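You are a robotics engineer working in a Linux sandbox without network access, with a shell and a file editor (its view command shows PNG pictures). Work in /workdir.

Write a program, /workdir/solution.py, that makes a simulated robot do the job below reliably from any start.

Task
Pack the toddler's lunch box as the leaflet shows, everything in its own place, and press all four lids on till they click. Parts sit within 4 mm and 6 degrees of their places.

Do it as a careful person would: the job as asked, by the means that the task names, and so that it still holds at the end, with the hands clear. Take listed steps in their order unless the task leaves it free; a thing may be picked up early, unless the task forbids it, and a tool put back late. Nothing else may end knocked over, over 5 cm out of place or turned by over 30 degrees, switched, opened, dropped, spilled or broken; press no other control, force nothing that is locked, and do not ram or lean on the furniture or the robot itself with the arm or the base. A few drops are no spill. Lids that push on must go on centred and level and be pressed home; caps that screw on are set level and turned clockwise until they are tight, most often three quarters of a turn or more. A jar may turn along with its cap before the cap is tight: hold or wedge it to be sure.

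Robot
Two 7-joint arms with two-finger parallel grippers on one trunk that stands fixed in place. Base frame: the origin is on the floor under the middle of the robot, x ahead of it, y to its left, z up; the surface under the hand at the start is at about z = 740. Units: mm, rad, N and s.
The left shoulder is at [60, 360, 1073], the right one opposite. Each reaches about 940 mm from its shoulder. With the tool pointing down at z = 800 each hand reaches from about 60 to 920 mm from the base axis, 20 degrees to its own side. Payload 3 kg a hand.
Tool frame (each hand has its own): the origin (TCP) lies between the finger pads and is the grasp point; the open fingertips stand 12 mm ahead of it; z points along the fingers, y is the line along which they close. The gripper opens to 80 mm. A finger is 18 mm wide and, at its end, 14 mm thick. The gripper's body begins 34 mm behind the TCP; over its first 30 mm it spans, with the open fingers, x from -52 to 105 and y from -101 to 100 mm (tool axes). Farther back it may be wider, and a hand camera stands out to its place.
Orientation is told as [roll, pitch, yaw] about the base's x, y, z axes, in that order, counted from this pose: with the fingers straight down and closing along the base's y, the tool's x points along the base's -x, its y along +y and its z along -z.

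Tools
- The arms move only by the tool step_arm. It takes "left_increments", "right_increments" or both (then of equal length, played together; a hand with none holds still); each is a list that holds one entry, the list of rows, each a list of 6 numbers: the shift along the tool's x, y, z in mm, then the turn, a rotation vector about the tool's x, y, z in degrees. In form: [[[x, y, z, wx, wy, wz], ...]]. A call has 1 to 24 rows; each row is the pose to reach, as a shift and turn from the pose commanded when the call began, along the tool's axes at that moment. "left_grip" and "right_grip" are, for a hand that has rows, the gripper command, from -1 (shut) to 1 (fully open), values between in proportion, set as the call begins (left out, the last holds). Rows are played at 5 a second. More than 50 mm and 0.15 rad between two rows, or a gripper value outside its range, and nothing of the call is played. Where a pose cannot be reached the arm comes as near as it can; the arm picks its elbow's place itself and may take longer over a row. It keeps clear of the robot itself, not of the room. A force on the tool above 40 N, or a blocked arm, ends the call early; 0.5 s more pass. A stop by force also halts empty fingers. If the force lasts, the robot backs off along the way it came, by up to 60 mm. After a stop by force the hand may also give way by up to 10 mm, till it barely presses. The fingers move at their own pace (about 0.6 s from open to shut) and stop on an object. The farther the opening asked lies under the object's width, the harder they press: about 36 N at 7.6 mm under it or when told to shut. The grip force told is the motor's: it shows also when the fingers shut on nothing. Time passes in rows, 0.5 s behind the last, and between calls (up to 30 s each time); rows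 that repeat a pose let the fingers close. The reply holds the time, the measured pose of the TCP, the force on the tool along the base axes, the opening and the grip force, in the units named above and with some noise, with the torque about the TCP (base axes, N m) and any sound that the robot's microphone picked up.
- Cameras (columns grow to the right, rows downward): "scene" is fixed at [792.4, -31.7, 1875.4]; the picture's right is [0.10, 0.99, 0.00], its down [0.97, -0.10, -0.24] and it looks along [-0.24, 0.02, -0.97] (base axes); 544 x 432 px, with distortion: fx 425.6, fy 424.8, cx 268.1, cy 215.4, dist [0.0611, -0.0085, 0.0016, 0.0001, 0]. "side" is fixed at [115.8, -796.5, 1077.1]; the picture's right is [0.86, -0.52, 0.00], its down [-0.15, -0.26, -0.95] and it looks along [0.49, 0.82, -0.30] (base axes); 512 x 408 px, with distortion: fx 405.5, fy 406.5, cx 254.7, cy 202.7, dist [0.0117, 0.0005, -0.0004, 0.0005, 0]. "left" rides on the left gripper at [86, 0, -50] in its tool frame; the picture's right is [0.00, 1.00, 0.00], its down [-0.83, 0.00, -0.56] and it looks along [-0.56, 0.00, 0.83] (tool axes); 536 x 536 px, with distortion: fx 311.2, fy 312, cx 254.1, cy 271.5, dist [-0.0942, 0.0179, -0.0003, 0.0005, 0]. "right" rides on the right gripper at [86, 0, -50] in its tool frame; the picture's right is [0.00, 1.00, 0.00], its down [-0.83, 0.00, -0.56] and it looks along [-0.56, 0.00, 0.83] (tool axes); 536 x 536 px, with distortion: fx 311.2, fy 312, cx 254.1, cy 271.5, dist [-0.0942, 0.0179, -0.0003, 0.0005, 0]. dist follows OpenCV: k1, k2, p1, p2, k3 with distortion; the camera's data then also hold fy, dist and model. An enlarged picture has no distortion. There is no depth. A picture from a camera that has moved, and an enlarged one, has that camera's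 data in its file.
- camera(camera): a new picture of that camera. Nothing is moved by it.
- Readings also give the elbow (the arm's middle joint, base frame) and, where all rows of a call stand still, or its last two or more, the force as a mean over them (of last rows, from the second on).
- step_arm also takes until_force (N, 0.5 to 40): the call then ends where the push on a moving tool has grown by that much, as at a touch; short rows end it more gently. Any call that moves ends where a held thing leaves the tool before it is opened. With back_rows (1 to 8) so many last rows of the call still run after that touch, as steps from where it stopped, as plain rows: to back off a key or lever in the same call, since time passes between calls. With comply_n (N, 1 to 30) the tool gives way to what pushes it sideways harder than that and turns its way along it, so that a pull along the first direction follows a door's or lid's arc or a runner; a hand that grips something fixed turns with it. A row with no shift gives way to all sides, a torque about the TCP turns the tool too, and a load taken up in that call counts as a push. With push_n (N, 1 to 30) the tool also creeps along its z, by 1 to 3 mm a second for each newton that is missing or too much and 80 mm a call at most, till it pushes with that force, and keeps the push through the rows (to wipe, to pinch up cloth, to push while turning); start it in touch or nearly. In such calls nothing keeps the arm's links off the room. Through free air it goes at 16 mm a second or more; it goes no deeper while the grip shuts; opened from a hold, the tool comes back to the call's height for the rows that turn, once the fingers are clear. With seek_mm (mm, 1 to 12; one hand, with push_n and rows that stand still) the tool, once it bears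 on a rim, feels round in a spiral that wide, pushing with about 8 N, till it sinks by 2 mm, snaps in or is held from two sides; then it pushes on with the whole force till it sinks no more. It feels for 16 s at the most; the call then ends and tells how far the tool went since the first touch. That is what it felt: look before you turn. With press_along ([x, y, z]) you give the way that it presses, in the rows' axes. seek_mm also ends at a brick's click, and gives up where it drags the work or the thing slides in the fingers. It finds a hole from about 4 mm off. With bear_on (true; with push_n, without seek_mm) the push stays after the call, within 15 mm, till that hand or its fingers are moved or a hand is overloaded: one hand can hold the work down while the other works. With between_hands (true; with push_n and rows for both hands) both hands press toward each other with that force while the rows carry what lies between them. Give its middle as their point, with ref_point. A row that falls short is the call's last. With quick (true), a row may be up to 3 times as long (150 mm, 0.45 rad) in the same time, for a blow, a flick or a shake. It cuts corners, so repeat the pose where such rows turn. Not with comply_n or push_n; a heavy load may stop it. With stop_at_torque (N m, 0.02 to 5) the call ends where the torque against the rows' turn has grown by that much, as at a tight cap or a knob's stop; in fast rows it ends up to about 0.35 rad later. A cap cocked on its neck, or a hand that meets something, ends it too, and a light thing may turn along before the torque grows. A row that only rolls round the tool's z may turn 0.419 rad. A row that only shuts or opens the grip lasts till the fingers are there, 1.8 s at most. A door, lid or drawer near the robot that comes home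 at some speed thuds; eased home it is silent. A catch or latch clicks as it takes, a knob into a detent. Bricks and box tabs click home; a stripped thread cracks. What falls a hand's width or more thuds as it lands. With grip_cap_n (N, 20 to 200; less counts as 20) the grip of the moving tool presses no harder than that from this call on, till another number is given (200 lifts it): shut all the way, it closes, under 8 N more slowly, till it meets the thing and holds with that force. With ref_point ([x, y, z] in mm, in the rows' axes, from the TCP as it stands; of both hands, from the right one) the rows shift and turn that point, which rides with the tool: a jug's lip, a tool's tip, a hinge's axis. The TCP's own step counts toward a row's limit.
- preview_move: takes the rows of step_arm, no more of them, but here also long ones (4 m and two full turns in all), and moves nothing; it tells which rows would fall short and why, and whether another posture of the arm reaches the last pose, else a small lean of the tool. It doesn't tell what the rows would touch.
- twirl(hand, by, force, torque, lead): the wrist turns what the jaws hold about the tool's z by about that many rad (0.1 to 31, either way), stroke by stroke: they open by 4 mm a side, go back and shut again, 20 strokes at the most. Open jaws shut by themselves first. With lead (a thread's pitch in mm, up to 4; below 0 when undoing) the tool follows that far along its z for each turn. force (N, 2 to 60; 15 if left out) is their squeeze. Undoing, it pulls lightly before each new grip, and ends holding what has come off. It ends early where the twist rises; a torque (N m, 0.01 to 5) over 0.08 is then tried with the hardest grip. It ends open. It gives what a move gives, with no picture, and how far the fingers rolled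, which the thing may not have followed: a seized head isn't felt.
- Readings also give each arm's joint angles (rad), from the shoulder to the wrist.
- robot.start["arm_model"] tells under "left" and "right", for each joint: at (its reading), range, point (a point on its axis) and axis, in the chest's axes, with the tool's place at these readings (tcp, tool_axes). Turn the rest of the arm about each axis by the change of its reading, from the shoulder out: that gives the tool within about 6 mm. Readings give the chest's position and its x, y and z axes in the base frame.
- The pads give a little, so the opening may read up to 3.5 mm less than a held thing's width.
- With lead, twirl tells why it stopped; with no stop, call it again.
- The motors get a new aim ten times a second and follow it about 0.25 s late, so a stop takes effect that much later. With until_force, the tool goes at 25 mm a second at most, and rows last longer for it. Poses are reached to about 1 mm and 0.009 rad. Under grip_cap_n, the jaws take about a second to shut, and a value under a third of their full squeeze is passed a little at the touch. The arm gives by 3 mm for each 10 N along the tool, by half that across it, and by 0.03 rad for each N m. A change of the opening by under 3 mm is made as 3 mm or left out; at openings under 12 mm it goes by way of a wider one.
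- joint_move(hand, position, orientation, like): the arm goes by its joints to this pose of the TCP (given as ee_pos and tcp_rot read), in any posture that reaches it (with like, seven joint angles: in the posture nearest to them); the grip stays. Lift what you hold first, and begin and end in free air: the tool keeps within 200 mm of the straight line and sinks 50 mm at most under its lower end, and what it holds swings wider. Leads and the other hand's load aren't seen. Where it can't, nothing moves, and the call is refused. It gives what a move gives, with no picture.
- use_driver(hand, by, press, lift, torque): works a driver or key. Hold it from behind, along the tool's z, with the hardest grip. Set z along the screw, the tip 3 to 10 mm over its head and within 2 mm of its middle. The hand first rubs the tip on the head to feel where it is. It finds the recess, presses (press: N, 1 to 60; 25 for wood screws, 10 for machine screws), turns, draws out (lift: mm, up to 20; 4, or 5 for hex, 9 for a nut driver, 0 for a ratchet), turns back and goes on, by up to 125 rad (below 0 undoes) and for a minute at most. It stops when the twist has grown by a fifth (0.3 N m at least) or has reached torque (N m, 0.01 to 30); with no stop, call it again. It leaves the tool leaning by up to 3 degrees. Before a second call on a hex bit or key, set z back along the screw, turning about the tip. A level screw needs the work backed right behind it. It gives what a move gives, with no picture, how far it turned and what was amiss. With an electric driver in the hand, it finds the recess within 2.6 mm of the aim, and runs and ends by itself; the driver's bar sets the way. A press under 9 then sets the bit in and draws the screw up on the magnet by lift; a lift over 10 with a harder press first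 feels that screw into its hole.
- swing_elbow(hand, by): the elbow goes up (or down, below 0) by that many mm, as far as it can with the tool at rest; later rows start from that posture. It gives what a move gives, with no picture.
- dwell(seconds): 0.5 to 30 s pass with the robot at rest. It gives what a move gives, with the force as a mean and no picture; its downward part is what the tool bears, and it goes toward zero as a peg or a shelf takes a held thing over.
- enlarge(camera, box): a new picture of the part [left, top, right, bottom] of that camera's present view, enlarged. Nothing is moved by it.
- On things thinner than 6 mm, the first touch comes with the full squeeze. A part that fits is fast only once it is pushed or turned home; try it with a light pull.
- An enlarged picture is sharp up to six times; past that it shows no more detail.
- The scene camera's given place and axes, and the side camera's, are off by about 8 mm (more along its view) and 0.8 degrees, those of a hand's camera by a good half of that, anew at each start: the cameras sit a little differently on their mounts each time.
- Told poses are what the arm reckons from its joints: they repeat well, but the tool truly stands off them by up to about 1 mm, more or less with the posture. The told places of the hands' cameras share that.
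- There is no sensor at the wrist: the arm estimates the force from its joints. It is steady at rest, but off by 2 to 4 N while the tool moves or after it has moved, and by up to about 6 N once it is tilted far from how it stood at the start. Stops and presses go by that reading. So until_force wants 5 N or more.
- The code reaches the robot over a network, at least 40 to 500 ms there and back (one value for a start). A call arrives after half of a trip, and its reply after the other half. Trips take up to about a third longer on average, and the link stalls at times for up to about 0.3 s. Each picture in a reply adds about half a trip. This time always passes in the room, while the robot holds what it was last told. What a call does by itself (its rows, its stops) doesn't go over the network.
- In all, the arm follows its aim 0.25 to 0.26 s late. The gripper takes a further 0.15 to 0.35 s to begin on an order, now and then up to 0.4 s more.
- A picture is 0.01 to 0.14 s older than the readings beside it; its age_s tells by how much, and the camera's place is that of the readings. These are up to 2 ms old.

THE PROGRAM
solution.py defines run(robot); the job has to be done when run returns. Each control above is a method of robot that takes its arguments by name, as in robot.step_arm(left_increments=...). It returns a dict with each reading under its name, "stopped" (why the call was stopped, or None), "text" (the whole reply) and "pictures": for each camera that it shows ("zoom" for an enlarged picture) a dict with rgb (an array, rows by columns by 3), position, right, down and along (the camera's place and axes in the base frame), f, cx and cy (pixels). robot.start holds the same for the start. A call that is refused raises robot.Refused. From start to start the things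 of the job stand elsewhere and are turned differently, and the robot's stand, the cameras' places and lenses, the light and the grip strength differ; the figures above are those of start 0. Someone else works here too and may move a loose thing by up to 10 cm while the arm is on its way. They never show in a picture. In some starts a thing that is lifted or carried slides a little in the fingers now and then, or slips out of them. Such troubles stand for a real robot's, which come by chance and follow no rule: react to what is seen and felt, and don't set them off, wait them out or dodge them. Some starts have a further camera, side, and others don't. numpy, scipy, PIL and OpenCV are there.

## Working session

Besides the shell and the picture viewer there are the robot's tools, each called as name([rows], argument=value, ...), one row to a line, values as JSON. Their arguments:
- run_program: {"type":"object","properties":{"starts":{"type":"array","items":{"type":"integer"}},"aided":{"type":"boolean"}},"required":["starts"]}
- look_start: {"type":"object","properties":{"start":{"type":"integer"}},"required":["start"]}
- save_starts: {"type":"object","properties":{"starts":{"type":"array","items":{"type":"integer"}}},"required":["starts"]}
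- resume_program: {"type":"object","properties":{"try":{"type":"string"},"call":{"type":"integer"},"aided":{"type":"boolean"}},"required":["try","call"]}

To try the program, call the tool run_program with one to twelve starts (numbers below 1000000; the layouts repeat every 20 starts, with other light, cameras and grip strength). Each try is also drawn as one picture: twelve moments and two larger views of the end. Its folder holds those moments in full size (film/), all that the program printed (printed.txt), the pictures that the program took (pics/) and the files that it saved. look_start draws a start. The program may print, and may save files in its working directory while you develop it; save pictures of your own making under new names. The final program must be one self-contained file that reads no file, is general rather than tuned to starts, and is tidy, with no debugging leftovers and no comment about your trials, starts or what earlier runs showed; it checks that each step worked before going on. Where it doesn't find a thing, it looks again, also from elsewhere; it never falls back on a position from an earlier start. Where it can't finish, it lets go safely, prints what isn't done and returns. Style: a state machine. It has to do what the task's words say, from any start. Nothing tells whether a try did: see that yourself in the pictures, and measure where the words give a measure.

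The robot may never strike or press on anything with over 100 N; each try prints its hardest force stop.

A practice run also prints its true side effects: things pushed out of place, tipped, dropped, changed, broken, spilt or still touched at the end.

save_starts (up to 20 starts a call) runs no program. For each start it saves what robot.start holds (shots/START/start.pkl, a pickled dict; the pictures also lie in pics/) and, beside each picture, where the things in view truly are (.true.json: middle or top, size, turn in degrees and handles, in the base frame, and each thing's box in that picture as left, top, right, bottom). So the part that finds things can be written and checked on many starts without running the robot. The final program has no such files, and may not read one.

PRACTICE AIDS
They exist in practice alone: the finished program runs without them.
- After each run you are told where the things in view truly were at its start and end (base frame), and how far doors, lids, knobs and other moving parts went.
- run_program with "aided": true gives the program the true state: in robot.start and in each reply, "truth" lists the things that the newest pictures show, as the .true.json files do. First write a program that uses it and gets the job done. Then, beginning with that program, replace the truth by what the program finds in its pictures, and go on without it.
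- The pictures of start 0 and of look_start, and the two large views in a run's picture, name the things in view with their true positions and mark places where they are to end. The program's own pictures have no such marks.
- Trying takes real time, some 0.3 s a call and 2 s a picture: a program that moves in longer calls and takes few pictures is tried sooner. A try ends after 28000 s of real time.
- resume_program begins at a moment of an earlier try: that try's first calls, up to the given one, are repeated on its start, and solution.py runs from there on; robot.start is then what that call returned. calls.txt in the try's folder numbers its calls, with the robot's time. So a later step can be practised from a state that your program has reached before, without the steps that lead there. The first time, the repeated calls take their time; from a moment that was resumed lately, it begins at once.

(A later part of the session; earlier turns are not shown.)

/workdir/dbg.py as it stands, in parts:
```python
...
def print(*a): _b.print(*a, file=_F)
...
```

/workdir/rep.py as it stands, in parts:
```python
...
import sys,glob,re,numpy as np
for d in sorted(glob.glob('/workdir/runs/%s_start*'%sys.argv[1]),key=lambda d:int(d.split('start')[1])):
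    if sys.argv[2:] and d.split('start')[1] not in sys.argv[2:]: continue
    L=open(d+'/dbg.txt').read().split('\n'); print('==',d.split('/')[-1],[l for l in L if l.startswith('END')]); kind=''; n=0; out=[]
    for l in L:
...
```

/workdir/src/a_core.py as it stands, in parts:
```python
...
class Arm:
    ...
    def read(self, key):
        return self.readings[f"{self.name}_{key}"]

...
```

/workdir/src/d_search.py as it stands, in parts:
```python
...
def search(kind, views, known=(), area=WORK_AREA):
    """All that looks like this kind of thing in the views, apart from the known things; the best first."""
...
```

run_program(starts=[41,42,43,44,45,46,47,48], aided=true)

```text
start 41: the program ran to its end; ended at 738 s after 419 calls; force stops 0; side effects: none; picture: runs/015_start41/film.png
truly, at the start (base frame, mm): lunch box middle [695.0, -50.0, 768.0], turned -90.0 degrees; long divider middle [867.0, 199.0, 764.0], turned -106.0 degrees; short divider middle [798.0, 219.0, 764.0], turned -106.0 degrees; short divider middle [832.0, 209.0, 764.0], turned -106.0 degrees; purple snack pot middle [539.0, -540.0, 759.0], turned -179.0 degrees; green snack pot middle [835.0, -196.0, 759.0], turned 104.0 degrees; orange snack pot middle [663.0, -268.0, 759.0], turned 121.0 degrees; sandwich square middle [712.0, 427.0, 751.0], turned 60.0 degrees; rice cake middle [565.0, 125.0, 758.0], turned 150.0 degrees; sandwich square middle [589.0, 379.0, 758.0], turned -144.0 degrees; rice cake middle [578.0, 242.0, 758.0], turned -120.0 degrees; mini muffin middle [655.0, 239.0, 770.0], turned -88.0 degrees; ice pack middle [855.0, 24.0, 763.0], turned 176.0 degrees; chunky spoon middle [538.0, 13.0, 748.0], turned 91.0 degrees; chunky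 fork middle [543.0, -129.0, 748.0], turned 132.0 degrees; snack pot lid middle [546.0, -259.0, 745.0], turned -91.0 degrees
truly, at the end (base frame, mm): lunch box middle [698.0, -49.0, 768.0], turned -90.0 degrees; long divider middle [680.0, -35.0, 762.0], turned -90.0 degrees; short divider middle [680.0, -69.0, 762.0], turned 0.0 degrees; short divider middle [680.0, 0.0, 762.0], turned 0.0 degrees; purple snack pot middle [712.0, 35.0, 763.0], turned -134.0 degrees; green snack pot middle [713.0, -35.0, 763.0], turned 150.0 degrees; orange snack pot middle [713.0, -102.0, 763.0], turned 121.0 degrees; sandwich square middle [646.0, 36.0, 755.0], turned 0.0 degrees; rice cake middle [647.0, -104.0, 768.0], turned -149.0 degrees; sandwich square middle [646.0, 36.0, 777.0], turned -180.0 degrees; rice cake middle [646.0, -104.0, 752.0], turned -74.0 degrees; mini muffin middle [646.0, -35.0, 764.0], turned -44.0 degrees; ice pack middle [680.0, -152.0, 767.0], turned -180.0 degrees; chunky spoon middle [764.0, 11.0, 752.0], turned -89.0 degrees; chunky fork middle [768.0, -108.0, 752.0], turned -89.0 degrees; snack pot lid middle [714.0, -34.0, 782.0], turned -75.0 degrees

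start 42: the program ran to its end; ended at 141 s after 66 calls; force stops 0; side effects: none; picture: runs/015_start42/film.png
truly, at the start (base frame, mm): lunch box middle [709.0, -116.0, 768.0], turned -83.0 degrees; long divider middle [796.0, 190.0, 764.0], turned -90.0 degrees; short divider middle [724.0, 190.0, 764.0], turned -90.0 degrees; short divider middle [760.0, 190.0, 764.0], turned -90.0 degrees; purple snack pot middle [581.0, -411.0, 759.0], turned 105.0 degrees; green snack pot middle [559.0, -571.0, 759.0], turned -133.0 degrees; orange snack pot middle [592.0, -299.0, 759.0], turned -82.0 degrees; sandwich square middle [632.0, 90.0, 759.0], turned 160.0 degrees; rice cake middle [437.0, 232.0, 748.0], turned -138.0 degrees; sandwich square middle [657.0, 365.0, 757.0], turned -98.0 degrees; rice cake middle [873.0, 170.0, 748.0], turned -147.0 degrees; mini muffin middle [530.0, 170.0, 770.0], turned -127.0 degrees; ice pack middle [782.0, 63.0, 763.0], turned 179.0 degrees; chunky spoon middle [527.0, -114.0, 748.0], turned 139.0 degrees; chunky fork middle [507.0, -206.0, 748.0], turned 16.0 degrees; snack pot lid middle [496.0, -288.0, 745.0], turned 75.0 degrees
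truly, at the end (base frame, mm): lunch box middle [709.0, -116.0, 768.0], turned -83.0 degrees; long divider middle [796.0, 190.0, 764.0], turned -90.0 degrees; short divider middle [724.0, 190.0, 764.0], turned -90.0 degrees; short divider middle [760.0, 190.0, 764.0], turned -90.0 degrees; purple snack pot middle [581.0, -411.0, 759.0], turned 105.0 degrees; green snack pot middle [559.0, -571.0, 759.0], turned -133.0 degrees; orange snack pot middle [592.0, -299.0, 759.0], turned -82.0 degrees; sandwich square middle [632.0, 90.0, 759.0], turned 160.0 degrees; rice cake middle [437.0, 232.0, 748.0], turned -138.0 degrees; sandwich square middle [657.0, 365.0, 757.0], turned -98.0 degrees; rice cake middle [873.0, 170.0, 748.0], turned -147.0 degrees; mini muffin middle [530.0, 170.0, 770.0], turned -127.0 degrees; ice pack middle [782.0, 63.0, 763.0], turned 179.0 degrees; chunky spoon middle [527.0, -114.0, 748.0], turned 139.0 degrees; chunky fork middle [507.0, -206.0, 748.0], turned 16.0 degrees; snack pot lid middle [496.0, -288.0, 745.0], turned 75.0 degrees

start 43: the program ran to its end; ended at 888 s after 428 calls; force stops 0; side effects: none; picture: runs/015_start43/film.png
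truly, at the start (base frame, mm): lunch box middle [645.0, -50.0, 768.0], turned -90.0 degrees; long divider middle [845.0, 220.0, 764.0], turned -89.0 degrees; short divider middle [773.0, 218.0, 764.0], turned -89.0 degrees; short divider middle [809.0, 219.0, 764.0], turned -89.0 degrees; purple snack pot middle [508.0, -258.0, 759.0], turned -78.0 degrees; green snack pot middle [560.0, -378.0, 759.0], turned -61.0 degrees; orange snack pot middle [597.0, -272.0, 759.0], turned -96.0 degrees; sandwich square middle [605.0, 449.0, 751.0], turned 128.0 degrees; rice cake middle [490.0, 172.0, 754.0], turned 69.0 degrees; sandwich square middle [488.0, 99.0, 756.0], turned -172.0 degrees; rice cake middle [593.0, 257.0, 758.0], turned 103.0 degrees; mini muffin middle [472.0, 272.0, 762.0], turned 46.0 degrees; ice pack middle [825.0, 58.0, 763.0], turned -2.0 degrees; chunky spoon middle [482.0, -19.0, 748.0], turned -40.0 degrees; chunky fork middle [513.0, -134.0, 748.0], turned -85.0 degrees; snack pot lid middle [818.0, -101.0, 745.0], turned -143.0 degrees
truly, at the end (base frame, mm): lunch box middle [650.0, -49.0, 768.0], turned -90.0 degrees; long divider middle [631.0, -34.0, 762.0], turned -90.0 degrees; short divider middle [632.0, -69.0, 762.0], turned 0.0 degrees; short divider middle [632.0, 0.0, 762.0], turned 0.0 degrees; purple snack pot middle [663.0, 35.0, 763.0], turned -68.0 degrees; green snack pot middle [666.0, -33.0, 763.0], turned -31.0 degrees; orange snack pot middle [663.0, -105.0, 763.0], turned -82.0 degrees; sandwich square middle [599.0, 35.0, 755.0], turned 90.0 degrees; rice cake middle [598.0, -103.0, 768.0], turned -169.0 degrees; sandwich square middle [598.0, 35.0, 777.0], turned -90.0 degrees; rice cake middle [598.0,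 -103.0, 752.0], turned 133.0 degrees; mini muffin middle [598.0, -34.0, 764.0], turned -139.0 degrees; ice pack middle [631.0, -152.0, 767.0], turned 0.0 degrees; chunky spoon middle [716.0, 11.0, 752.0], turned -90.0 degrees; chunky fork middle [715.0, -106.0, 752.0], turned -90.0 degrees; snack pot lid middle [663.0, 34.0, 782.0], turned 128.0 degrees

start 44: the program ran to its end; ended at 898 s after 428 calls; force stops 0; side effects: rice cake broken; lunch fork is still touched; picture: runs/015_start44/film.png
truly, at the start (base frame, mm): lunch box middle [644.0, 8.0, 768.0], turned -94.0 degrees; long divider middle [791.0, 270.0, 764.0], turned -93.0 degrees; short divider middle [719.0, 274.0, 764.0], turned -93.0 degrees; short divider middle [755.0, 272.0, 764.0], turned -93.0 degrees; purple snack pot middle [604.0, -299.0, 759.0], turned 125.0 degrees; green snack pot middle [614.0, -403.0, 759.0], turned -75.0 degrees; orange snack pot middle [573.0, -189.0, 759.0], turned 66.0 degrees; sandwich square middle [497.0, 367.0, 760.0], turned -69.0 degrees; rice cake middle [596.0, 237.0, 758.0], turned -46.0 degrees; sandwich square middle [481.0, 250.0, 756.0], turned -66.0 degrees; rice cake middle [688.0, 456.0, 748.0], turned -180.0 degrees; mini muffin middle [895.0, 303.0, 760.0], turned 145.0 degrees; ice pack middle [830.0, 33.0, 763.0], turned -66.0 degrees; chunky spoon middle [466.0, 90.0, 748.0], turned -95.0 degrees; chunky fork middle [504.0, -35.0, 748.0], turned -82.0 degrees; snack pot lid middle [480.0, -172.0, 745.0], turned 180.0 degrees
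truly, at the end (base frame, mm): lunch box middle [645.0, 9.0, 768.0], turned -94.0 degrees; long divider middle [628.0, 24.0, 762.0], turned -94.0 degrees; short divider middle [626.0, -10.0, 762.0], turned -4.0 degrees; short divider middle [631.0, 59.0, 762.0], turned -4.0 degrees; purple snack pot middle [664.0, 89.0, 763.0], turned 165.0 degrees; green snack pot middle [662.0, 23.0, 763.0], turned -50.0 degrees; orange snack pot middle [656.0, -45.0, 763.0], turned 77.0 degrees; sandwich square middle [600.0, 96.0, 777.0], turned 176.0 degrees; rice cake middle [591.0, -41.0, 752.0], turned -42.0 degrees; sandwich square middle [600.0, 96.0, 755.0], turned -4.0 degrees; rice cake middle [592.0, -42.0, 768.0], turned 173.0 degrees; mini muffin middle [595.0, 28.0, 764.0], turned 141.0 degrees; ice pack middle [830.0, 33.0, 763.0], turned -66.0 degrees; chunky spoon middle [466.0, 90.0, 748.0], turned -95.0 degrees; chunky fork middle [670.0, -52.0, 815.0], turned -92.0 degrees; snack pot lid middle [662.0, 23.0, 781.0], turned 175.0 degrees

start 45: the program ran to its end; ended at 164 s after 78 calls; force stops 0; side effects: divider is still touched; picture: runs/015_start45/film.png
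truly, at the start (base frame, mm): lunch box middle [645.0, 0.0, 768.0], turned -90.0 degrees; long divider middle [802.0, 223.0, 764.0], turned -87.0 degrees; short divider middle [730.0, 220.0, 764.0], turned -87.0 degrees; short divider middle [766.0, 222.0, 764.0], turned -87.0 degrees; purple snack pot middle [639.0, -207.0, 759.0], turned -45.0 degrees; green snack pot middle [571.0, -376.0, 759.0], turned -4.0 degrees; orange snack pot middle [560.0, -285.0, 759.0], turned -171.0 degrees; sandwich square middle [866.0, 373.0, 751.0], turned -168.0 degrees; rice cake middle [629.0, 423.0, 753.0], turned -22.0 degrees; sandwich square middle [469.0, 189.0, 751.0], turned -28.0 degrees; rice cake middle [475.0, 313.0, 748.0], turned -77.0 degrees; mini muffin middle [598.0, 520.0, 760.0], turned -150.0 degrees; ice pack middle [816.0, -33.0, 763.0], turned -142.0 degrees; chunky spoon middle [484.0, 64.0, 748.0], turned -111.0 degrees; chunky fork middle [491.0, -49.0, 748.0], turned -142.0 degrees; snack pot lid middle [553.0, -179.0, 745.0], turned 166.0 degrees
truly, at the end (base frame, mm): lunch box middle [656.0, 1.0, 768.0], turned -90.0 degrees; long divider middle [639.0, 15.0, 762.0], turned -90.0 degrees; short divider middle [639.0, -19.0, 763.0], turned 0.0 degrees; short divider middle [766.0, 222.0, 764.0], turned -87.0 degrees; purple snack pot middle [639.0, -207.0, 759.0], turned -45.0 degrees; green snack pot middle [571.0, -376.0, 759.0], turned -4.0 degrees; orange snack pot middle [560.0, -285.0, 759.0], turned -171.0 degrees; sandwich square middle [866.0, 373.0, 751.0], turned -168.0 degrees; rice cake middle [629.0, 423.0, 753.0], turned -22.0 degrees; sandwich square middle [469.0, 189.0, 751.0], turned -28.0 degrees; rice cake middle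 [475.0, 313.0, 748.0], turned -77.0 degrees; mini muffin middle [598.0, 520.0, 760.0], turned -150.0 degrees; ice pack middle [816.0, -33.0, 763.0], turned -142.0 degrees; chunky spoon middle [484.0, 64.0, 748.0], turned -111.0 degrees; chunky fork middle [491.0, -49.0, 748.0], turned -142.0 degrees; snack pot lid middle [553.0, -179.0, 745.0], turned 166.0 degrees

start 46: the program ran to its end; ended at 1139 s after 548 calls; force stops 0; side effects: none; picture: runs/015_start46/film.png
truly, at the start (base frame, mm): lunch box middle [684.0, 46.0, 768.0], turned -90.0 degrees; long divider middle [839.0, 342.0, 764.0], turned -88.0 degrees; short divider middle [767.0, 339.0, 764.0], turned -88.0 degrees; short divider middle [803.0, 341.0, 764.0], turned -88.0 degrees; purple snack pot middle [641.0, -229.0, 759.0], turned -92.0 degrees; green snack pot middle [645.0, -339.0, 759.0], turned 130.0 degrees; orange snack pot middle [717.0, -123.0, 759.0], turned -83.0 degrees; sandwich square middle [641.0, 541.0, 751.0], turned 122.0 degrees; rice cake middle [564.0, 285.0, 758.0], turned 170.0 degrees; sandwich square middle [789.0, 211.0, 751.0], turned 97.0 degrees; rice cake middle [853.0, 78.0, 748.0], turned 104.0 degrees; mini muffin middle [671.0, 187.0, 763.0], turned 171.0 degrees; ice pack middle [847.0, -35.0, 763.0], turned -140.0 degrees; chunky spoon middle [529.0, 155.0, 748.0], turned -38.0 degrees; chunky fork middle [552.0, -28.0, 748.0], turned -106.0 degrees; snack pot lid middle [642.0, -128.0, 745.0], turned -86.0 degrees
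truly, at the end (base frame, mm): lunch box middle [688.0, 47.0, 768.0], turned -90.0 degrees; long divider middle [670.0, 62.0, 762.0], turned -90.0 degrees; short divider middle [671.0, 27.0, 762.0], turned 0.0 degrees; short divider middle [671.0, 96.0, 762.0], turned 0.0 degrees; purple snack pot middle [703.0, 131.0, 763.0], turned -76.0 degrees; green snack pot middle [703.0, 61.0, 763.0], turned 142.0 degrees; orange snack pot middle [703.0, -7.0, 763.0], turned -69.0 degrees; sandwich square middle [638.0, 132.0, 777.0], turned 90.0 degrees; rice cake middle [638.0, -7.0, 752.0], turned -150.0 degrees; sandwich square middle [637.0, 132.0, 755.0], turned 90.0 degrees; rice cake middle [638.0, -7.0, 768.0], turned -80.0 degrees; mini muffin middle [637.0, 62.0, 764.0], turned -177.0 degrees; ice pack middle [670.0, -56.0, 767.0], turned 179.0 degrees; chunky spoon middle [756.0, 106.0, 752.0], turned -90.0 degrees; chunky fork middle [754.0, -12.0, 752.0], turned -90.0 degrees; snack pot lid middle [703.0, 131.0, 781.0], turned -66.0 degrees

start 47: the program ran to its end; ended at 806 s after 462 calls; force stops 0; side effects: rice cake broken; picture: runs/015_start47/film.png
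truly, at the start (base frame, mm): lunch box middle [702.0, 32.0, 768.0], turned -87.0 degrees; long divider middle [844.0, 327.0, 764.0], turned -88.0 degrees; short divider middle [772.0, 325.0, 764.0], turned -88.0 degrees; short divider middle [808.0, 326.0, 764.0], turned -88.0 degrees; purple snack pot middle [549.0, -348.0, 759.0], turned -64.0 degrees; green snack pot middle [641.0, -328.0, 759.0], turned -177.0 degrees; orange snack pot middle [650.0, -140.0, 759.0], turned 4.0 degrees; sandwich square middle [518.0, 327.0, 751.0], turned -157.0 degrees; rice cake middle [611.0, 262.0, 758.0], turned -9.0 degrees; sandwich square middle [564.0, 513.0, 751.0], turned -101.0 degrees; rice cake middle [792.0, 491.0, 748.0], turned -72.0 degrees; mini muffin middle [933.0, 300.0, 760.0], turned -94.0 degrees; ice pack middle [853.0, 29.0, 763.0], turned -114.0 degrees; chunky spoon middle [545.0, 108.0, 748.0], turned 119.0 degrees; chunky fork middle [519.0, -43.0, 748.0], turned 108.0 degrees; snack pot lid middle [537.0, -147.0, 745.0], turned 97.0 degrees
truly, at the end (base frame, mm): lunch box middle [707.0, 33.0, 768.0], turned -87.0 degrees; long divider middle [688.0, 46.0, 762.0], turned -87.0 degrees; short divider middle [690.0, 12.0, 762.0], turned 3.0 degrees; short divider middle [687.0, 81.0, 762.0], turned 3.0 degrees; purple snack pot middle [718.0, 118.0, 763.0], turned -47.0 degrees; green snack pot middle [721.0, 49.0, 763.0], turned -144.0 degrees; orange snack pot middle [723.0, -20.0, 763.0], turned 22.0 degrees; sandwich square middle [651.0, 115.0, 777.0], turned -177.0 degrees; rice cake middle [656.0, -23.0, 768.0], turned 17.0 degrees; sandwich square middle [652.0, 115.0, 755.0], turned -177.0 degrees; rice cake middle [659.0, -24.0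, 752.0], turned -72.0 degrees; mini muffin middle [655.0, 45.0, 764.0], turned 59.0 degrees; ice pack middle [694.0, -71.0, 767.0], turned -177.0 degrees; chunky spoon middle [771.0, 96.0, 752.0], turned -87.0 degrees; chunky fork middle [776.0, -22.0, 752.0], turned -87.0 degrees; snack pot lid middle [718.0, 118.0, 782.0], turned 115.0 degrees

start 48: the program ran to its end; ended at 425 s after 208 calls; force stops 0; side effects: none; picture: runs/015_start48/film.png
truly, at the start (base frame, mm): lunch box middle [524.0, 64.0, 768.0], turned -87.0 degrees; long divider middle [635.0, 296.0, 764.0], turned -89.0 degrees; short divider middle [563.0, 295.0, 764.0], turned -89.0 degrees; short divider middle [599.0, 296.0, 764.0], turned -89.0 degrees; purple snack pot middle [448.0, -260.0, 759.0], turned -93.0 degrees; green snack pot middle [450.0, -339.0, 759.0], turned -14.0 degrees; orange snack pot middle [462.0, -127.0, 759.0], turned -80.0 degrees; sandwich square middle [396.0, 476.0, 760.0], turned -170.0 degrees; rice cake middle [803.0, 373.0, 748.0], turned -135.0 degrees; sandwich square middle [426.0, 372.0, 761.0], turned -147.0 degrees; rice cake middle [583.0, 519.0, 748.0], turned -2.0 degrees; mini muffin middle [327.0, 277.0, 760.0], turned 101.0 degrees; ice pack middle [663.0, 54.0, 763.0], turned -103.0 degrees; chunky spoon middle [364.0, 117.0, 748.0], turned 88.0 degrees; chunky fork middle [317.0, -16.0, 748.0], turned -85.0 degrees; snack pot lid middle [346.0, -143.0, 745.0], turned -100.0 degrees
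truly, at the end (base frame, mm): lunch box middle [525.0, 62.0, 768.0], turned -87.0 degrees; long divider middle [506.0, 75.0, 762.0], turned -87.0 degrees; short divider middle [509.0, 41.0, 762.0], turned 3.0 degrees; short divider middle [505.0, 110.0, 762.0], turned 3.0 degrees; purple snack pot middle [536.0, 146.0, 763.0], turned -59.0 degrees; green snack pot middle [540.0, 79.0, 763.0], turned 34.0 degrees; orange snack pot middle [546.0, 6.0, 763.0], turned -76.0 degrees; sandwich square middle [396.0, 476.0, 760.0], turned -170.0 degrees; rice cake middle [803.0, 373.0, 748.0], turned -135.0 degrees; sandwich square middle [426.0, 372.0, 761.0], turned -147.0 degrees; rice cake middle [583.0, 519.0, 748.0], turned -2.0 degrees; mini muffin middle [327.0, 277.0, 760.0], turned 101.0 degrees; ice pack middle [663.0, 54.0, 763.0], turned -103.0 degrees; chunky spoon middle [364.0, 117.0, 748.0], turned 88.0 degrees; chunky fork middle [317.0, -16.0, 748.0], turned -85.0 degrees; snack pot lid middle [546.0, 6.0, 781.0], turned -82.0 degrees
```

```bash
cd /workdir; python rep.py 015
```

```text
== 015_start41 ['END #419 t738 cpu43']
  fork: off[ 3.  -0.9 -0. ] TRUE-err[-3.5  0.2 -0.2] y-1.0 t0/0
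  spoon: via [640.  200.  749.8]
== 015_start42 ['END #66 t141 cpu4']
  : #12 l [ 682.2 -134.5  999.7] F[-1.3  1.5 -0.2] w80.1/0.1  ['left hand out of reach, approached as far as the arm can: row 12 (row 12: the arm is stretched; short by 
  long divider: the left hand was stopped on its way: out of reach
  : #21 l [ 682.1 -134.6  998.4] F[ 0.1  0.6 -0.5] w80.1/0.1  ['left hand out of reach, approached as far as the arm can: row 12 (row 12: the arm is stretched; short by 
  long divider: the left hand was stopped on its way: out of reach
  : #30 l [ 681.3 -133.6 1000.2] F[-1.4 -0.4  0.6] w80.1/0.0  ['left hand out of reach, approached as far as the arm can: row 12 (row 12: the arm is stretched; short by 
  long divider: the left hand was stopped on its way: out of reach
  : #39 l [ 681.4 -134.2  999.2] F[ 0.1 -0.1  0.7] w80.1/0.0  ['left hand out of reach, approached as far as the arm can: row 12 (row 12: the arm is stretched; short by 
  long divider: the left hand was stopped on its way: out of reach
  : #48 l [ 681.1 -133.9  998.9] F[-0.2  0.1 -1. ] w80.1/0.1  ['left hand out of reach, approached as far as the arm can: row 12 (row 12: the arm is stretched; short by 
  long divider: the left hand was stopped on its way: out of reach
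  : #57 l [ 681.6 -134.2  999.8] F[ 1.6  0.6 -1.3] w80.1/0.1  ['left hand out of reach, approached as far as the arm can: row 12 (row 12: the arm is stretched; short by 
  long divider: the left hand was stopped on its way: out of reach
  : #66 l [ 681.4 -134.3  999.7] F[0.4 2.6 0. ] w80.1/0.1  ['left hand out of reach, approached as far as the arm can: row 12 (row 12: the arm is stretched; short by 7.0
  long divider: the left hand was stopped on its way: out of reach
  Not done: long divider, short divider, short divider, orange pot, green pot, purple pot, pot lid, pot lid, pot lid, muffin, rice c
== 015_start43 ['END #428 t888 cpu50']
  short divider: it does not go down into its place
  muffin: via [ 620. -220.  740.]
  box lid: off[ 1.6  2.4 -0.1]
== 015_start44 ['END #428 t898 cpu48']
  pot lid: the right hand was stopped on its way: stopped in row 6 (right hand): the held thing left the tool; the commanded pose is
  pot lid: off[-2.6 -2.7  0. ] TRUE-
  rice cake: it is not under the hand
  rice cake: it slipped out of the fingers
  rice cake: off[ 4.1  1.2 -0. ] TRUE-err[-2.2  0.2  0. ] y0.0 t0/0
  fork: #426 l [670.9 -17.6 825.2] F[-0.1 -2.1 -0.6] w17.8/19.7  ['left hand out of reach, approached as far as the arm can: row 7 (row 7: joint 1 at its end (1 is at the sh
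  fork: the left hand was stopped on its way: out of reach
  fork: #427 l [670.9 -17.6 825.5] F[ 0.  -2.1 -0.7] w17.8/19.7  ['left hand out of reach, approached as far as the arm can: row 3 (row 3: joint 1 at its end (1 is at the sh
  fork: the left hand was stopped on its way: out of reach
  fork: #428 l [670.9 -17.7 825.5] F[ 0.  -2.  -0.6] w17.8/19.8  ['left hand out of reach, approached as far as the arm can: row 3 (row 3: joint 1 at its end (1 is at the sh
  fork: the left hand was stopped on its way: out of reach
  Not done: fork, spoon, ice pack, box lid
== 015_start45 ['END #78 t164 cpu28']
  short divider: it does not go down into its place
  Not done: short divider, short divider, orange pot, green pot, purple pot, pot lid, pot lid, pot lid, muffin, rice cake, sandwich,
== 015_start46 ['END #548 t1138 cpu58']
  green pot: it did not come up
  green pot: it is not under the hand
  green pot: it did not come up
  muffin: via [640. 360. 750.]
  rice cake: it slipped out of the fingers
  box lid: off[ 2.3  2.3 -0.1]
== 015_start47 ['END #462 t806 cpu49']
  muffin: via [640.  360.  750.1]
  rice cake: it slipped out of the fingers
  rice cake: it did not come up
  rice cake: it slipped out of the fingers
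  rice cake: off[ 0.3 -3.2 -0. ] TRUE-err[-1.6  0.9  0. ] y0.0 t0/0
  box lid: off[ 3.2  1.9 -0. ]
== 015_start48 ['END #208 t425 cpu38']
  pot lid: off[ 1.6 -2.3 -0.3] TRUE-err[-1.7  2.4  1.1] y0.0 t0/0
  pot lid: #190 l [ 380.9 -294.5  854. ] F[-0.8  1.2 -0.8] w75.9/0.1  ['left hand out of reach, approached as far as the arm can: row 13 (row 13: the arm would meet the other a
  pot lid: the left hand was stopped on its way: out of reach
  pot lid: #192 l [ 381.2 -294.2  873.1] F[-0.3  0.  -1.5] w75.9/0.0  ['left hand out of reach, approached as far as the arm can: row 2 (row 2: the arm would meet the other arm
  pot lid: #193 l [ 380.9 -294.2  873. ] F[-0.3  0.  -1.4] w75.9/0.0  ['left hand out of reach, approached as far as the arm can: row 3 (row 3: the arm would meet the other arm
  pot lid: the left hand was stopped on its way: out of reach
  pot lid: #195 l [ 380.9 -294.6  874.1] F[ 0.  -0.1 -0.9] w75.9/0.3  ['left hand out of reach, approached as far as the arm can: row 1 (row 1: the arm would meet the other arm
  pot lid: #196 l [ 380.9 -294.5  874. ] F[ 0.   0.1 -0.9] w75.9/0.2  ['left hand out of reach, approached as far as the arm can: row 3 (row 3: the arm would meet the other arm
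  pot lid: the left hand was stopped on its way: out of reach
  pot lid: #198 l [ 380.9 -294.6  874. ] F[ 0.  -0.1 -0.8] w75.9/0.2  ['left hand out of reach, approached as far as the arm can: row 1 (row 1: the arm would meet the other arm
  pot lid: #199 l [ 380.9 -294.6  874. ] F[ 0.1 -0.1 -0.9] w75.9/0.1  ['left hand out of reach, approached as far as the arm can: row 3 (row 3: the arm would meet the other arm
  pot lid: the left hand was stopped on its way: out of reach
  pot lid: #201 l [ 380.9 -294.5  874. ] F[ 0.1  0.1 -1. ] w75.9/0.1  ['left hand out of reach, approached as far as the arm can: row 1 (row 1: the arm would meet the other arm
  pot lid: #202 l [ 380.9 -294.6  874. ] F[ 0.   0.1 -0.9] w75.9/0.0  ['left hand out of reach, approached as far as the arm can: row 3 (row 3: the arm would meet the other arm
  pot lid: the left hand was stopped on its way: out of reach
  pot lid: #204 l [ 380.9 -294.6  874. ] F[ 0.   0.2 -0.9] w75.9/0.2  ['left hand out of reach, approached as far as the arm can: row 1 (row 1: the arm would meet the other arm
  pot lid: #205 l [ 380.9 -294.5  874. ] F[ 0.   0.1 -1. ] w75.9/0.1  ['left hand out of reach, approached as far as the arm can: row 3 (row 3: the arm would meet the other arm
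  pot lid: the left hand was stopped on its way: out of reach
  pot lid: #207 l [ 380.9 -294.6  874. ] F[ 0.   0.1 -1. ] w75.9/0.1  ['left hand out of reach, approached as far as the arm can: row 1 (row 1: the arm would meet the other arm
  pot lid: #208 l [ 380.9 -294.6  874. ] F[-0.1  0.  -0.8] w75.9/0.1  ['left hand out of reach, approached as far as the arm can: row 3 (row 3: the arm would meet the other arm
  pot lid: the left hand was stopped on its way: out of reach
  Not done: pot lid, muffin, rice cake, sandwich, rice cake, sandwich, fork, spoon, ice pack, box lid
```

```bash
cd /workdir; cat > sh.py <<'EOF'
"""sh.py RUN_startN PATTERN [nth..]: show the FIND blocks whose text matches"""
import sys,glob,re
d=glob.glob('/workdir/runs/'+sys.argv[1]+'*')[0]; B=re.split(r'\n(?=FIND)',open(d+'/dbg.txt').read())
M=[b for b in B if re.search(sys.argv[2],b)]
if sys.argv[3:]: M=[M[int(i)] for i in sys.argv[3:]]
for b in M: print('\n'.join(l[:int(175)].replace('    ',' ') for l in b.split('\n')))
EOF
python sh.py 015_start45 'FIND (long|short)'; python sh.py 015_start43 'not go down'; python sh.py 015_start44 'left the tool; the commanded pose is'
```

```text
FIND long divider #32 t62 cpu26
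  plan left c1 at[803.1 224.6 764.1] pick t0 c1 o23 l0.0 g(0,p0) place z776 fall0 
 relocate long divider v35 s0.99 n102 d[-1.  -0.1 -0.1] a0.0 err[0.1 1.4 0. ] y-0.4 t0/0
 close_in long divider v37 s1.00 n96 d[-0.2 -0.   0.2] a0.0 err[-0.   1.4  0.2] y-0.4 t0/0
 grasp #40 w3.1/33.9
 load_in_hand long divider v43 s0.95 n68 d[0.2 0.1 0.7] a0.3 err[-0.3  1.3  0.5] y-0.0 t0/0
 load_in_hand long divider v43 s0.93 n66 d[0.2 0.1 4.8] a0.5 err[-0.3  1.3  4.6] y-0.0 t0/0
 follow_box lunch box v43 s1.00 n86 d[-0.6 -0.1  0.1] a0.1 err[ 0.2 -0.  -0.1] y0.1 t0/0
  #47 l [628.   13.6 776.4] F[0.4 0.6 1.3] w3.1/33.9 row 6 (left hand): the force on the tool changed by as much as w 
 lower #47 d[ 1.  -0.5  0.8] w3.1/33.9
 follow_box lunch box v51 s0.97 n203 d[0.7 0.  0.1] a0.3 err[-0.2  1.  -0. ] y0.4 t0/0
 check long divider v51 s0.77 n102 d[0.7 0.1 0.1] a0.3 err[0.4 1.6 0.1] y0.7 t0/0
 CHECK off[0.7 0.1 0.1] TRUE-err[0.  0.5 0. ] y0.0 t0/0
FIND short divider #51 t120 cpu27
  plan left c2 at[731.5 221.2 764. ] pick t0 c1 o23 l0.0 g(-19,p0) place z776 fall0 
 relocate short divider v53 s0.98 n82 d[-1.2 -0.6  0. ] a0.1 err[0.3 0.6 0. ] y-0.3 t0/0
 close_in short divider v55 s0.99 n81 d[-0.1  0.4  0.1] a0.2 err[0.2 0.9 0.1] y-0.4 t0/0
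 grasp #58 w3.1/34.3
 load_in_hand short divider v61 s0.76 n65 d[-0.6  0.6  0.2] a0.1 err[-1.6  0.3  2.6] y0.0 t0/3
 load_in_hand short divider v61 s0.94 n67 d[-1.7  0.6  1.6] a5.7 err[-2.7  0.4  3.9] y0.0 t6/3
 follow_box lunch box v61 s0.96 n125 d[0.4 0.2 0.2] a0.0 err[0.3 1.2 0.1] y0.4 t0/0
  #65 l [610.7 -21.2 779.1] F[-0.8  0.1  1.5] w3.1/34.0 row 4 (left hand): the force on the tool changed by as much as w 
short divider: it does not go down into its place
RECOVER short divider #65 t144 cpu28
 load_in_hand short divider v68 s0.95 n66 d[-0.5 -0.4 -0.2] a0.0 err[-3.3 -0.   3.7] y0.3 t0/3
 load_in_hand short divider v68 s0.95 n66 d[-0.4 -0.4 -0.5] a0.1 err[-3.2 -0.   3.4] y0.3 t0/3
 follow_box lunch box v68 s1.00 n130 d[2.3 0.6 0.2] a0.2 err[-0.4  0.8  0. ] y0.2 t0/0
  #71 l [613.6 -20.5 779.3] F[-1.5 -0.5  2.1] w3.1/34.1 row 13 (left hand): the force on the tool changed by as much as  
short divider: it does not go down into its place
RECOVER short divider #71 t153 cpu28
 load_in_hand short divider v74 s0.95 n67 d[ 0.1 -0.   0. ] a0.0 err[-2.9 -0.   3.7] y0.3 t0/2
 load_in_hand short divider v74 s0.94 n67 d[ 0.  -0.   0.2] a0.2 err[-3.  -0.   3.8] y0.3 t0/2
 follow_box lunch box v74 s0.98 n131 d[3.6 0.  0.3] a0.2 err[0.2 0.9 0.1] y0.3 t0/0
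  #78 l [617.5 -19.2 778.2] F[0.5 0.5 0.1] w3.1/33.8 row 5 (left hand): the force on the tool changed by as much as w 
short divider: it does not go down into its place
RECOVER short divider #78 t164 cpu28
Not done: short divider, short divider, orange pot, green pot, purple pot, pot lid, pot lid, pot lid, muffin, rice cake, sandwich, rice cake, sandwich, fork, spoon, ice pack, 
END #78 t164 cpu28

FIND short divider #51 t137 cpu28
  plan left c2 at[773.7 216.7 764.1] pick t0 c1 o23 l0.0 g(-19,p0) place z776 fall0 
 relocate short divider v53 s0.99 n81 d[-0.7  1.  -0. ] a0.1 err[ 1.  -0.3  0. ] y0.1 t0/0
 close_in short divider v55 s1.00 n81 d[-0.2  0.   0.1] a0.0 err[ 0.8 -0.3  0.1] y0.1 t0/0
 grasp #58 w3.2/40.4
 load_in_hand short divider v61 s0.96 n55 d[-0.3 -1.   0.2] a0.0 err[ 0.  -1.3  0.7] y0.0 t0/0
 load_in_hand short divider v61 s0.92 n58 d[-3.1 -1.1  4.1] a2.4 err[-2.8 -1.4  4.6] y0.0 t2/0
 follow_box lunch box v61 s0.74 n141 d[ 1.7 -0.   0.2] a0.7 err[ 1.9 -1.5  0. ] y-0.6 t0/0
  #64 l [609.  -69.9 802.3] F[-0.2  1.6 -0.1] w3.2/41.3 row 9 (left hand): the force on the tool changed by as much as w 
short divider: it does not go down into its place
RECOVER short divider #64 t163 cpu29
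 load_in_hand short divider v67 s1.00 n49 d[-0.2  0.1  0.2] a0.0 err[ 0.8 -1.   1. ] y0.2 t0/0
 load_in_hand short divider v67 s0.95 n58 d[-2.8  0.   3.8] a2.4 err[-1.9 -1.   4.7] y0.2 t2/0
 follow_box lunch box v67 s0.80 n140 d[-0.5  0.5 -0.1] a0.3 err[ 0.4 -1.  -0.2] y-0.3 t0/0
  #71 l [610.2 -70.5 776.2] F[-1.9  0.2  0.4] w3.2/40.7 row 6 (left hand): the force on the tool changed by as much as w 
 lower #71 d[ 1.2 -0.7  0.8] w3.2/40.7
 follow_box lunch box v75 s0.99 n229 d[ 0.7 -0.5  0. ] a0.1 err[ 1.1 -1.5 -0.1] y-0.4 t0/0
 check short divider v75 s0.97 n64 d[ 0.8 -0.2  0. ] a0.1 err[ 0.7 -1.5  0. ] y-0.2 t0/0
 CHECK off[ 0.8 -0.2  0. ] TRUE-err[-1.  0.  0.] y0.0 t0/0
FIND pot lid #188 t412 cpu34
  plan right c0 at[ 503.3 -409.5  746.2] pick t0 c0 o76 l0.0 g(0,p0) place z793 fall0 
 relocate pot lid v190 s0.95 n187 d[ 0.   0.9 -0.6] a0.7 
 close_in pot lid v192 s0.94 n188 d[-0.4 -0.2  0.2] a0.1 
 grasp #195 w55.8/25.6
  #197 r [ 545.  -279.8  822.8] F[ 0.9 -0.7  1.2] w50.2/0.0 row 6 (right hand): the held thing left the tool; the commanded  
pot lid: the right hand was stopped on its way: stopped in row 6 (right hand): the held thing left the tool; the commanded pose is now the measured one
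RECOVER pot lid #197 t431 cpu34
```

```bash
cd /workdir; ls; wc -l src/*; cat build.sh; cat src/a_core.py
```

```text
a.png
b.png
board.png
build.sh
c.png
col.py
collect.py
cover.png
data.py
dbg.py
dbg.txt
devlib.py
ed.py
geo.py
leaf.png
leaf.py
leafref.png
lg.py
m.py
meas.py
meas2.py
pics
rep.py
runs
sh.py
shots
shp.py
shp2.py
solution.py
src
start0
t1.py
t10.py
t2.py
t3.py
t4.py
t5.py
t6.py
t7.py
t8.py
t9.py
tr.py
u1.py
u2.py
u3.py
u4.py
u5.py
u6.py
vt.py
world20.pkl
world21.pkl
world22.pkl
world23.pkl
world24.pkl
world25.pkl
world26.pkl
world27.pkl
world28.pkl
world29.pkl
world31.pkl
world34.pkl
world38.pkl
  209 src/a_core.py
  147 src/b_shapes.py
  322 src/c_vision.py
  137 src/d_search.py
  289 src/e_plan.py
  113 src/f_bench.py
  307 src/g_packer.py
 1524 total
#!/bin/bash
# build.sh [final | resume RUNDIR CALL]
cd /workdir
cat src/*.py > solution.py
if [ "$1" != final ]; then
  if [ "$1" = resume ]; then python -c "
import pickle;z=pickle.load(open('runs/$2/log.pkl','rb'))['snaps'];print('RESUME=(%r,%d)'%(pickle.dumps(z[$3]).hex(),$3))" >> solution.py; fi
  cat dbg.py >> solution.py
fi
python -c "import runpy;runpy.run_path('solution.py')" && wc -l solution.py
"""Packs a toddler's lunch box as its leaflet shows, with two arms and their hand cameras.

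The program is a state machine (class Packer). It calibrates both hand cameras on the box,
surveys the table, and takes each part through find, plan, grasp, carry, set, press and check.
Poses are 4 x 4 matrices in the base frame; lengths are in mm, angles in rad, forces in N.
"""
from dataclasses import dataclass, field
from functools import lru_cache
from itertools import product

import cv2
import numpy as np
from scipy.spatial.transform import Rotation

TABLE = 740.0
DEG = np.pi / 180
UP = np.array([0.0, 0.0, 1.0])


# ----------------------------------------------------------------------------- geometry

def turn(vector):
    """Rotation matrix of a rotation vector."""
    return cv2.Rodrigues(np.asarray(vector, float))[0]


def turn_vector(matrix):
    return Rotation.from_matrix(matrix).as_rotvec()


def pose(position=(0, 0, 0), rotation=None):
    result = np.eye(4)
    result[:3, 3] = position
    if rotation is not None:
        result[:3, :3] = rotation
    return result


def level(x, y, z, yaw=0.0):
    return pose((x, y, z), turn((0, 0, yaw)))


def inverse(frame):
    return pose(-frame[:3, :3].T @ frame[:3, 3], frame[:3, :3].T)


def apply(frame, points):
    return np.asarray(points, float) @ frame[:3, :3].T + frame[:3, 3]


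def shifted(frame, shift):
    return pose(frame[:3, 3] + shift, frame[:3, :3])


def raised_to(frame, height):
    return shifted(frame, UP * (height - frame[2, 3]))


def unit(vector):
    return vector / (np.linalg.norm(vector, axis=-1, keepdims=True) + 1e-12)


def wrap(angle, period=2 * np.pi):
    return (angle + period / 2) % period - period / 2


def lean_of(axis):
    """The horizontal rotation vector that takes the vertical to this axis."""
    across = np.array([-axis[1], axis[0], 0.0])
    return unit(across) * np.arctan2(np.linalg.norm(across), axis[2])


def tilt_of(frame):
    return np.arccos(np.clip(frame[2, 2], -1, 1))


def yaw_of(frame):
    upright = turn(-lean_of(frame[:3, 2])) @ frame[:3, :3]
    return np.arctan2(upright[1, 0], upright[0, 0])


def gap(first, second):
    """Horizontal distance between two poses."""
    return np.linalg.norm(first[:2, 3] - second[:2, 3])


def angle_between(first, second):
    return np.arccos(np.clip((np.trace(first[:3, :3].T @ second[:3, :3]) - 1) / 2, -1, 1))


def disc(radius):
    return cv2.getStructuringElement(cv2.MORPH_ELLIPSE, (2 * radius + 1,) * 2)


DOWN = pose(rotation=np.diag([-1.0, 1.0, -1.0]))


def tool(position, yaw, lean=(0, 0, 0)):
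    """Tool pose with the fingers down, turned by yaw and then leant by a rotation vector."""
    return pose(position, turn(lean) @ turn((0, 0, yaw))) @ DOWN


# ----------------------------------------------------------------------------- arms

class Fault(Exception):
    """A step did not work; the state machine decides what follows."""


class Arm:
    """One arm: what it can reach, its straight moves and its gripper."""

    HAND, WRIST, UPPER_ARM, FOREARM, SPAN = 207.0, 88.0, 327.0, 393.0, 715.0

    def __init__(self, robot, name, readings):
        self.robot, self.name, self.readings = robot, name, readings
        self.side = 1 if name == "left" else -1
        self.shoulder = np.array([60.0, 360.0 * self.side, 1073.0])
        self.home = tool((380, 440 * self.side, 1060), 0)
        self.mount, self.balance = np.zeros(6), np.ones(3)      # its camera's pose error and colour cast
        self.clicked = False

    def read(self, key):
        return self.readings[f"{self.name}_{key}"]

    @property
    def pose(self):
        rotation = Rotation.from_euler("xyz", self.read("tcp_rot")).as_matrix()
        return pose(self.read("ee_pos"), rotation) @ DOWN

    @property
    def opening(self):
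        return self.read("grip_width")

    @property
    def holding(self):
        return self.read("grip_force") > 0.5 and self.opening > 1.5

    def bearing(self, position):
        offset = position - self.shoulder
        return np.arctan2(offset[1], offset[0])

    def twist(self, frame):
        """The hand's turn from the middle of the last joint's range."""
        return wrap(yaw_of(frame @ DOWN) - self.bearing(frame[:3, 3]) + self.side * 45 * DEG)

    def reserve(self, frame):
        """How much farther the arm could stretch at this pose."""
        axis = frame[:3, 2]
        offset = frame[:3, 3] - self.HAND * axis - self.shoulder
        along = offset @ axis
        across = np.sqrt(max(offset @ offset - along ** 2, 0))
        return self.SPAN - np.hypot(along, across - self.WRIST)

    def wrist_bend(self, frame):
        """About how far the hand is bent in from the line of the forearm."""
        offset = frame[:3, 3] - self.HAND * frame[:3, 2] - self.shoulder
        outward = unit(offset * (1, 1, 0))
        across, rise = offset @ outward - self.WRIST, offset[2]
        span = np.hypot(across, rise)
        opening = np.arccos(np.clip((self.FOREARM ** 2 + span ** 2 - self.UPPER_ARM ** 2) / (2 * self.FOREARM * span), -1, 1))
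        return 78 * DEG + np.arctan2(rise, across) - opening - np.arcsin(frame[:3, 2] @ outward)

    def reaches(self, frame):
        return (0 < self.reserve(frame) < 540 and abs(self.twist(frame)) < 157 * DEG
                and self.wrist_bend(frame) > -22 * DEG)

    def line(self, start, end, step):
        """Poses from start to end, turning the way that the last joint allows."""
        ends = []
        for frame in (start, end):
            yaw = self.twist(frame) + self.bearing(frame[:3, 3]) - self.side * 45 * DEG
            ends.append(np.r_[frame[:3, 3], yaw, lean_of(-frame[:3, 2])])
        change = ends[1] - ends[0]
        angle = abs(change[3]) + np.linalg.norm(change[4:])
        count = int(np.ceil(max(np.linalg.norm(change[:3]) / step, angle / 0.135, 1)))
        values = ends[0] + np.arange(1, count + 1)[:, None] / count * change
        return [tool(value[:3], value[3], value[4:]) for value in values]

    def rows(self, frames):
        steps = inverse(self.pose) @ np.array(frames)
        return [[*map(float, step[:3, 3]), *map(float, turn_vector(step[:3, :3]) / DEG)] for step in steps]

    def call(self, rows, opening=None, **options):
        if opening is not None:
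            options[f"{self.name}_grip"] = float(np.clip(opening / 40 - 1, -1, 1))
        reply = self.robot.step_arm(**{f"{self.name}_increments": [rows]}, **options)
        self.readings.update(reply)
        self.clicked |= "snap" in reply["text"].partition("heard")[2]
        return reply

    def move(self, *goals, step=45.0, **options):
        """Goes through the goals in straight lines; returns why it stopped early, or None."""
        frames, start = [], self.pose
        for goal in goals:
            frames += self.line(start, goal, step)
            start = goal
        frames.append(start)
        for first in range(0, len(frames), 24):
            reply = self.call(self.rows(frames[first:first + 24]), **options)
            if reply["stopped"]:
                return reply["stopped"]
            if "out of reach" in reply["text"] and np.linalg.norm(
                    self.pose[:3, 3] - frames[first:first + 24][-1][:3, 3]) > 3:
                return "out of reach"
        return None

    def grip(self, opening, rows=3):
        """Drives the jaws to this opening with the arm at rest."""
        self.call([[0.0] * 6] * rows, opening)
```

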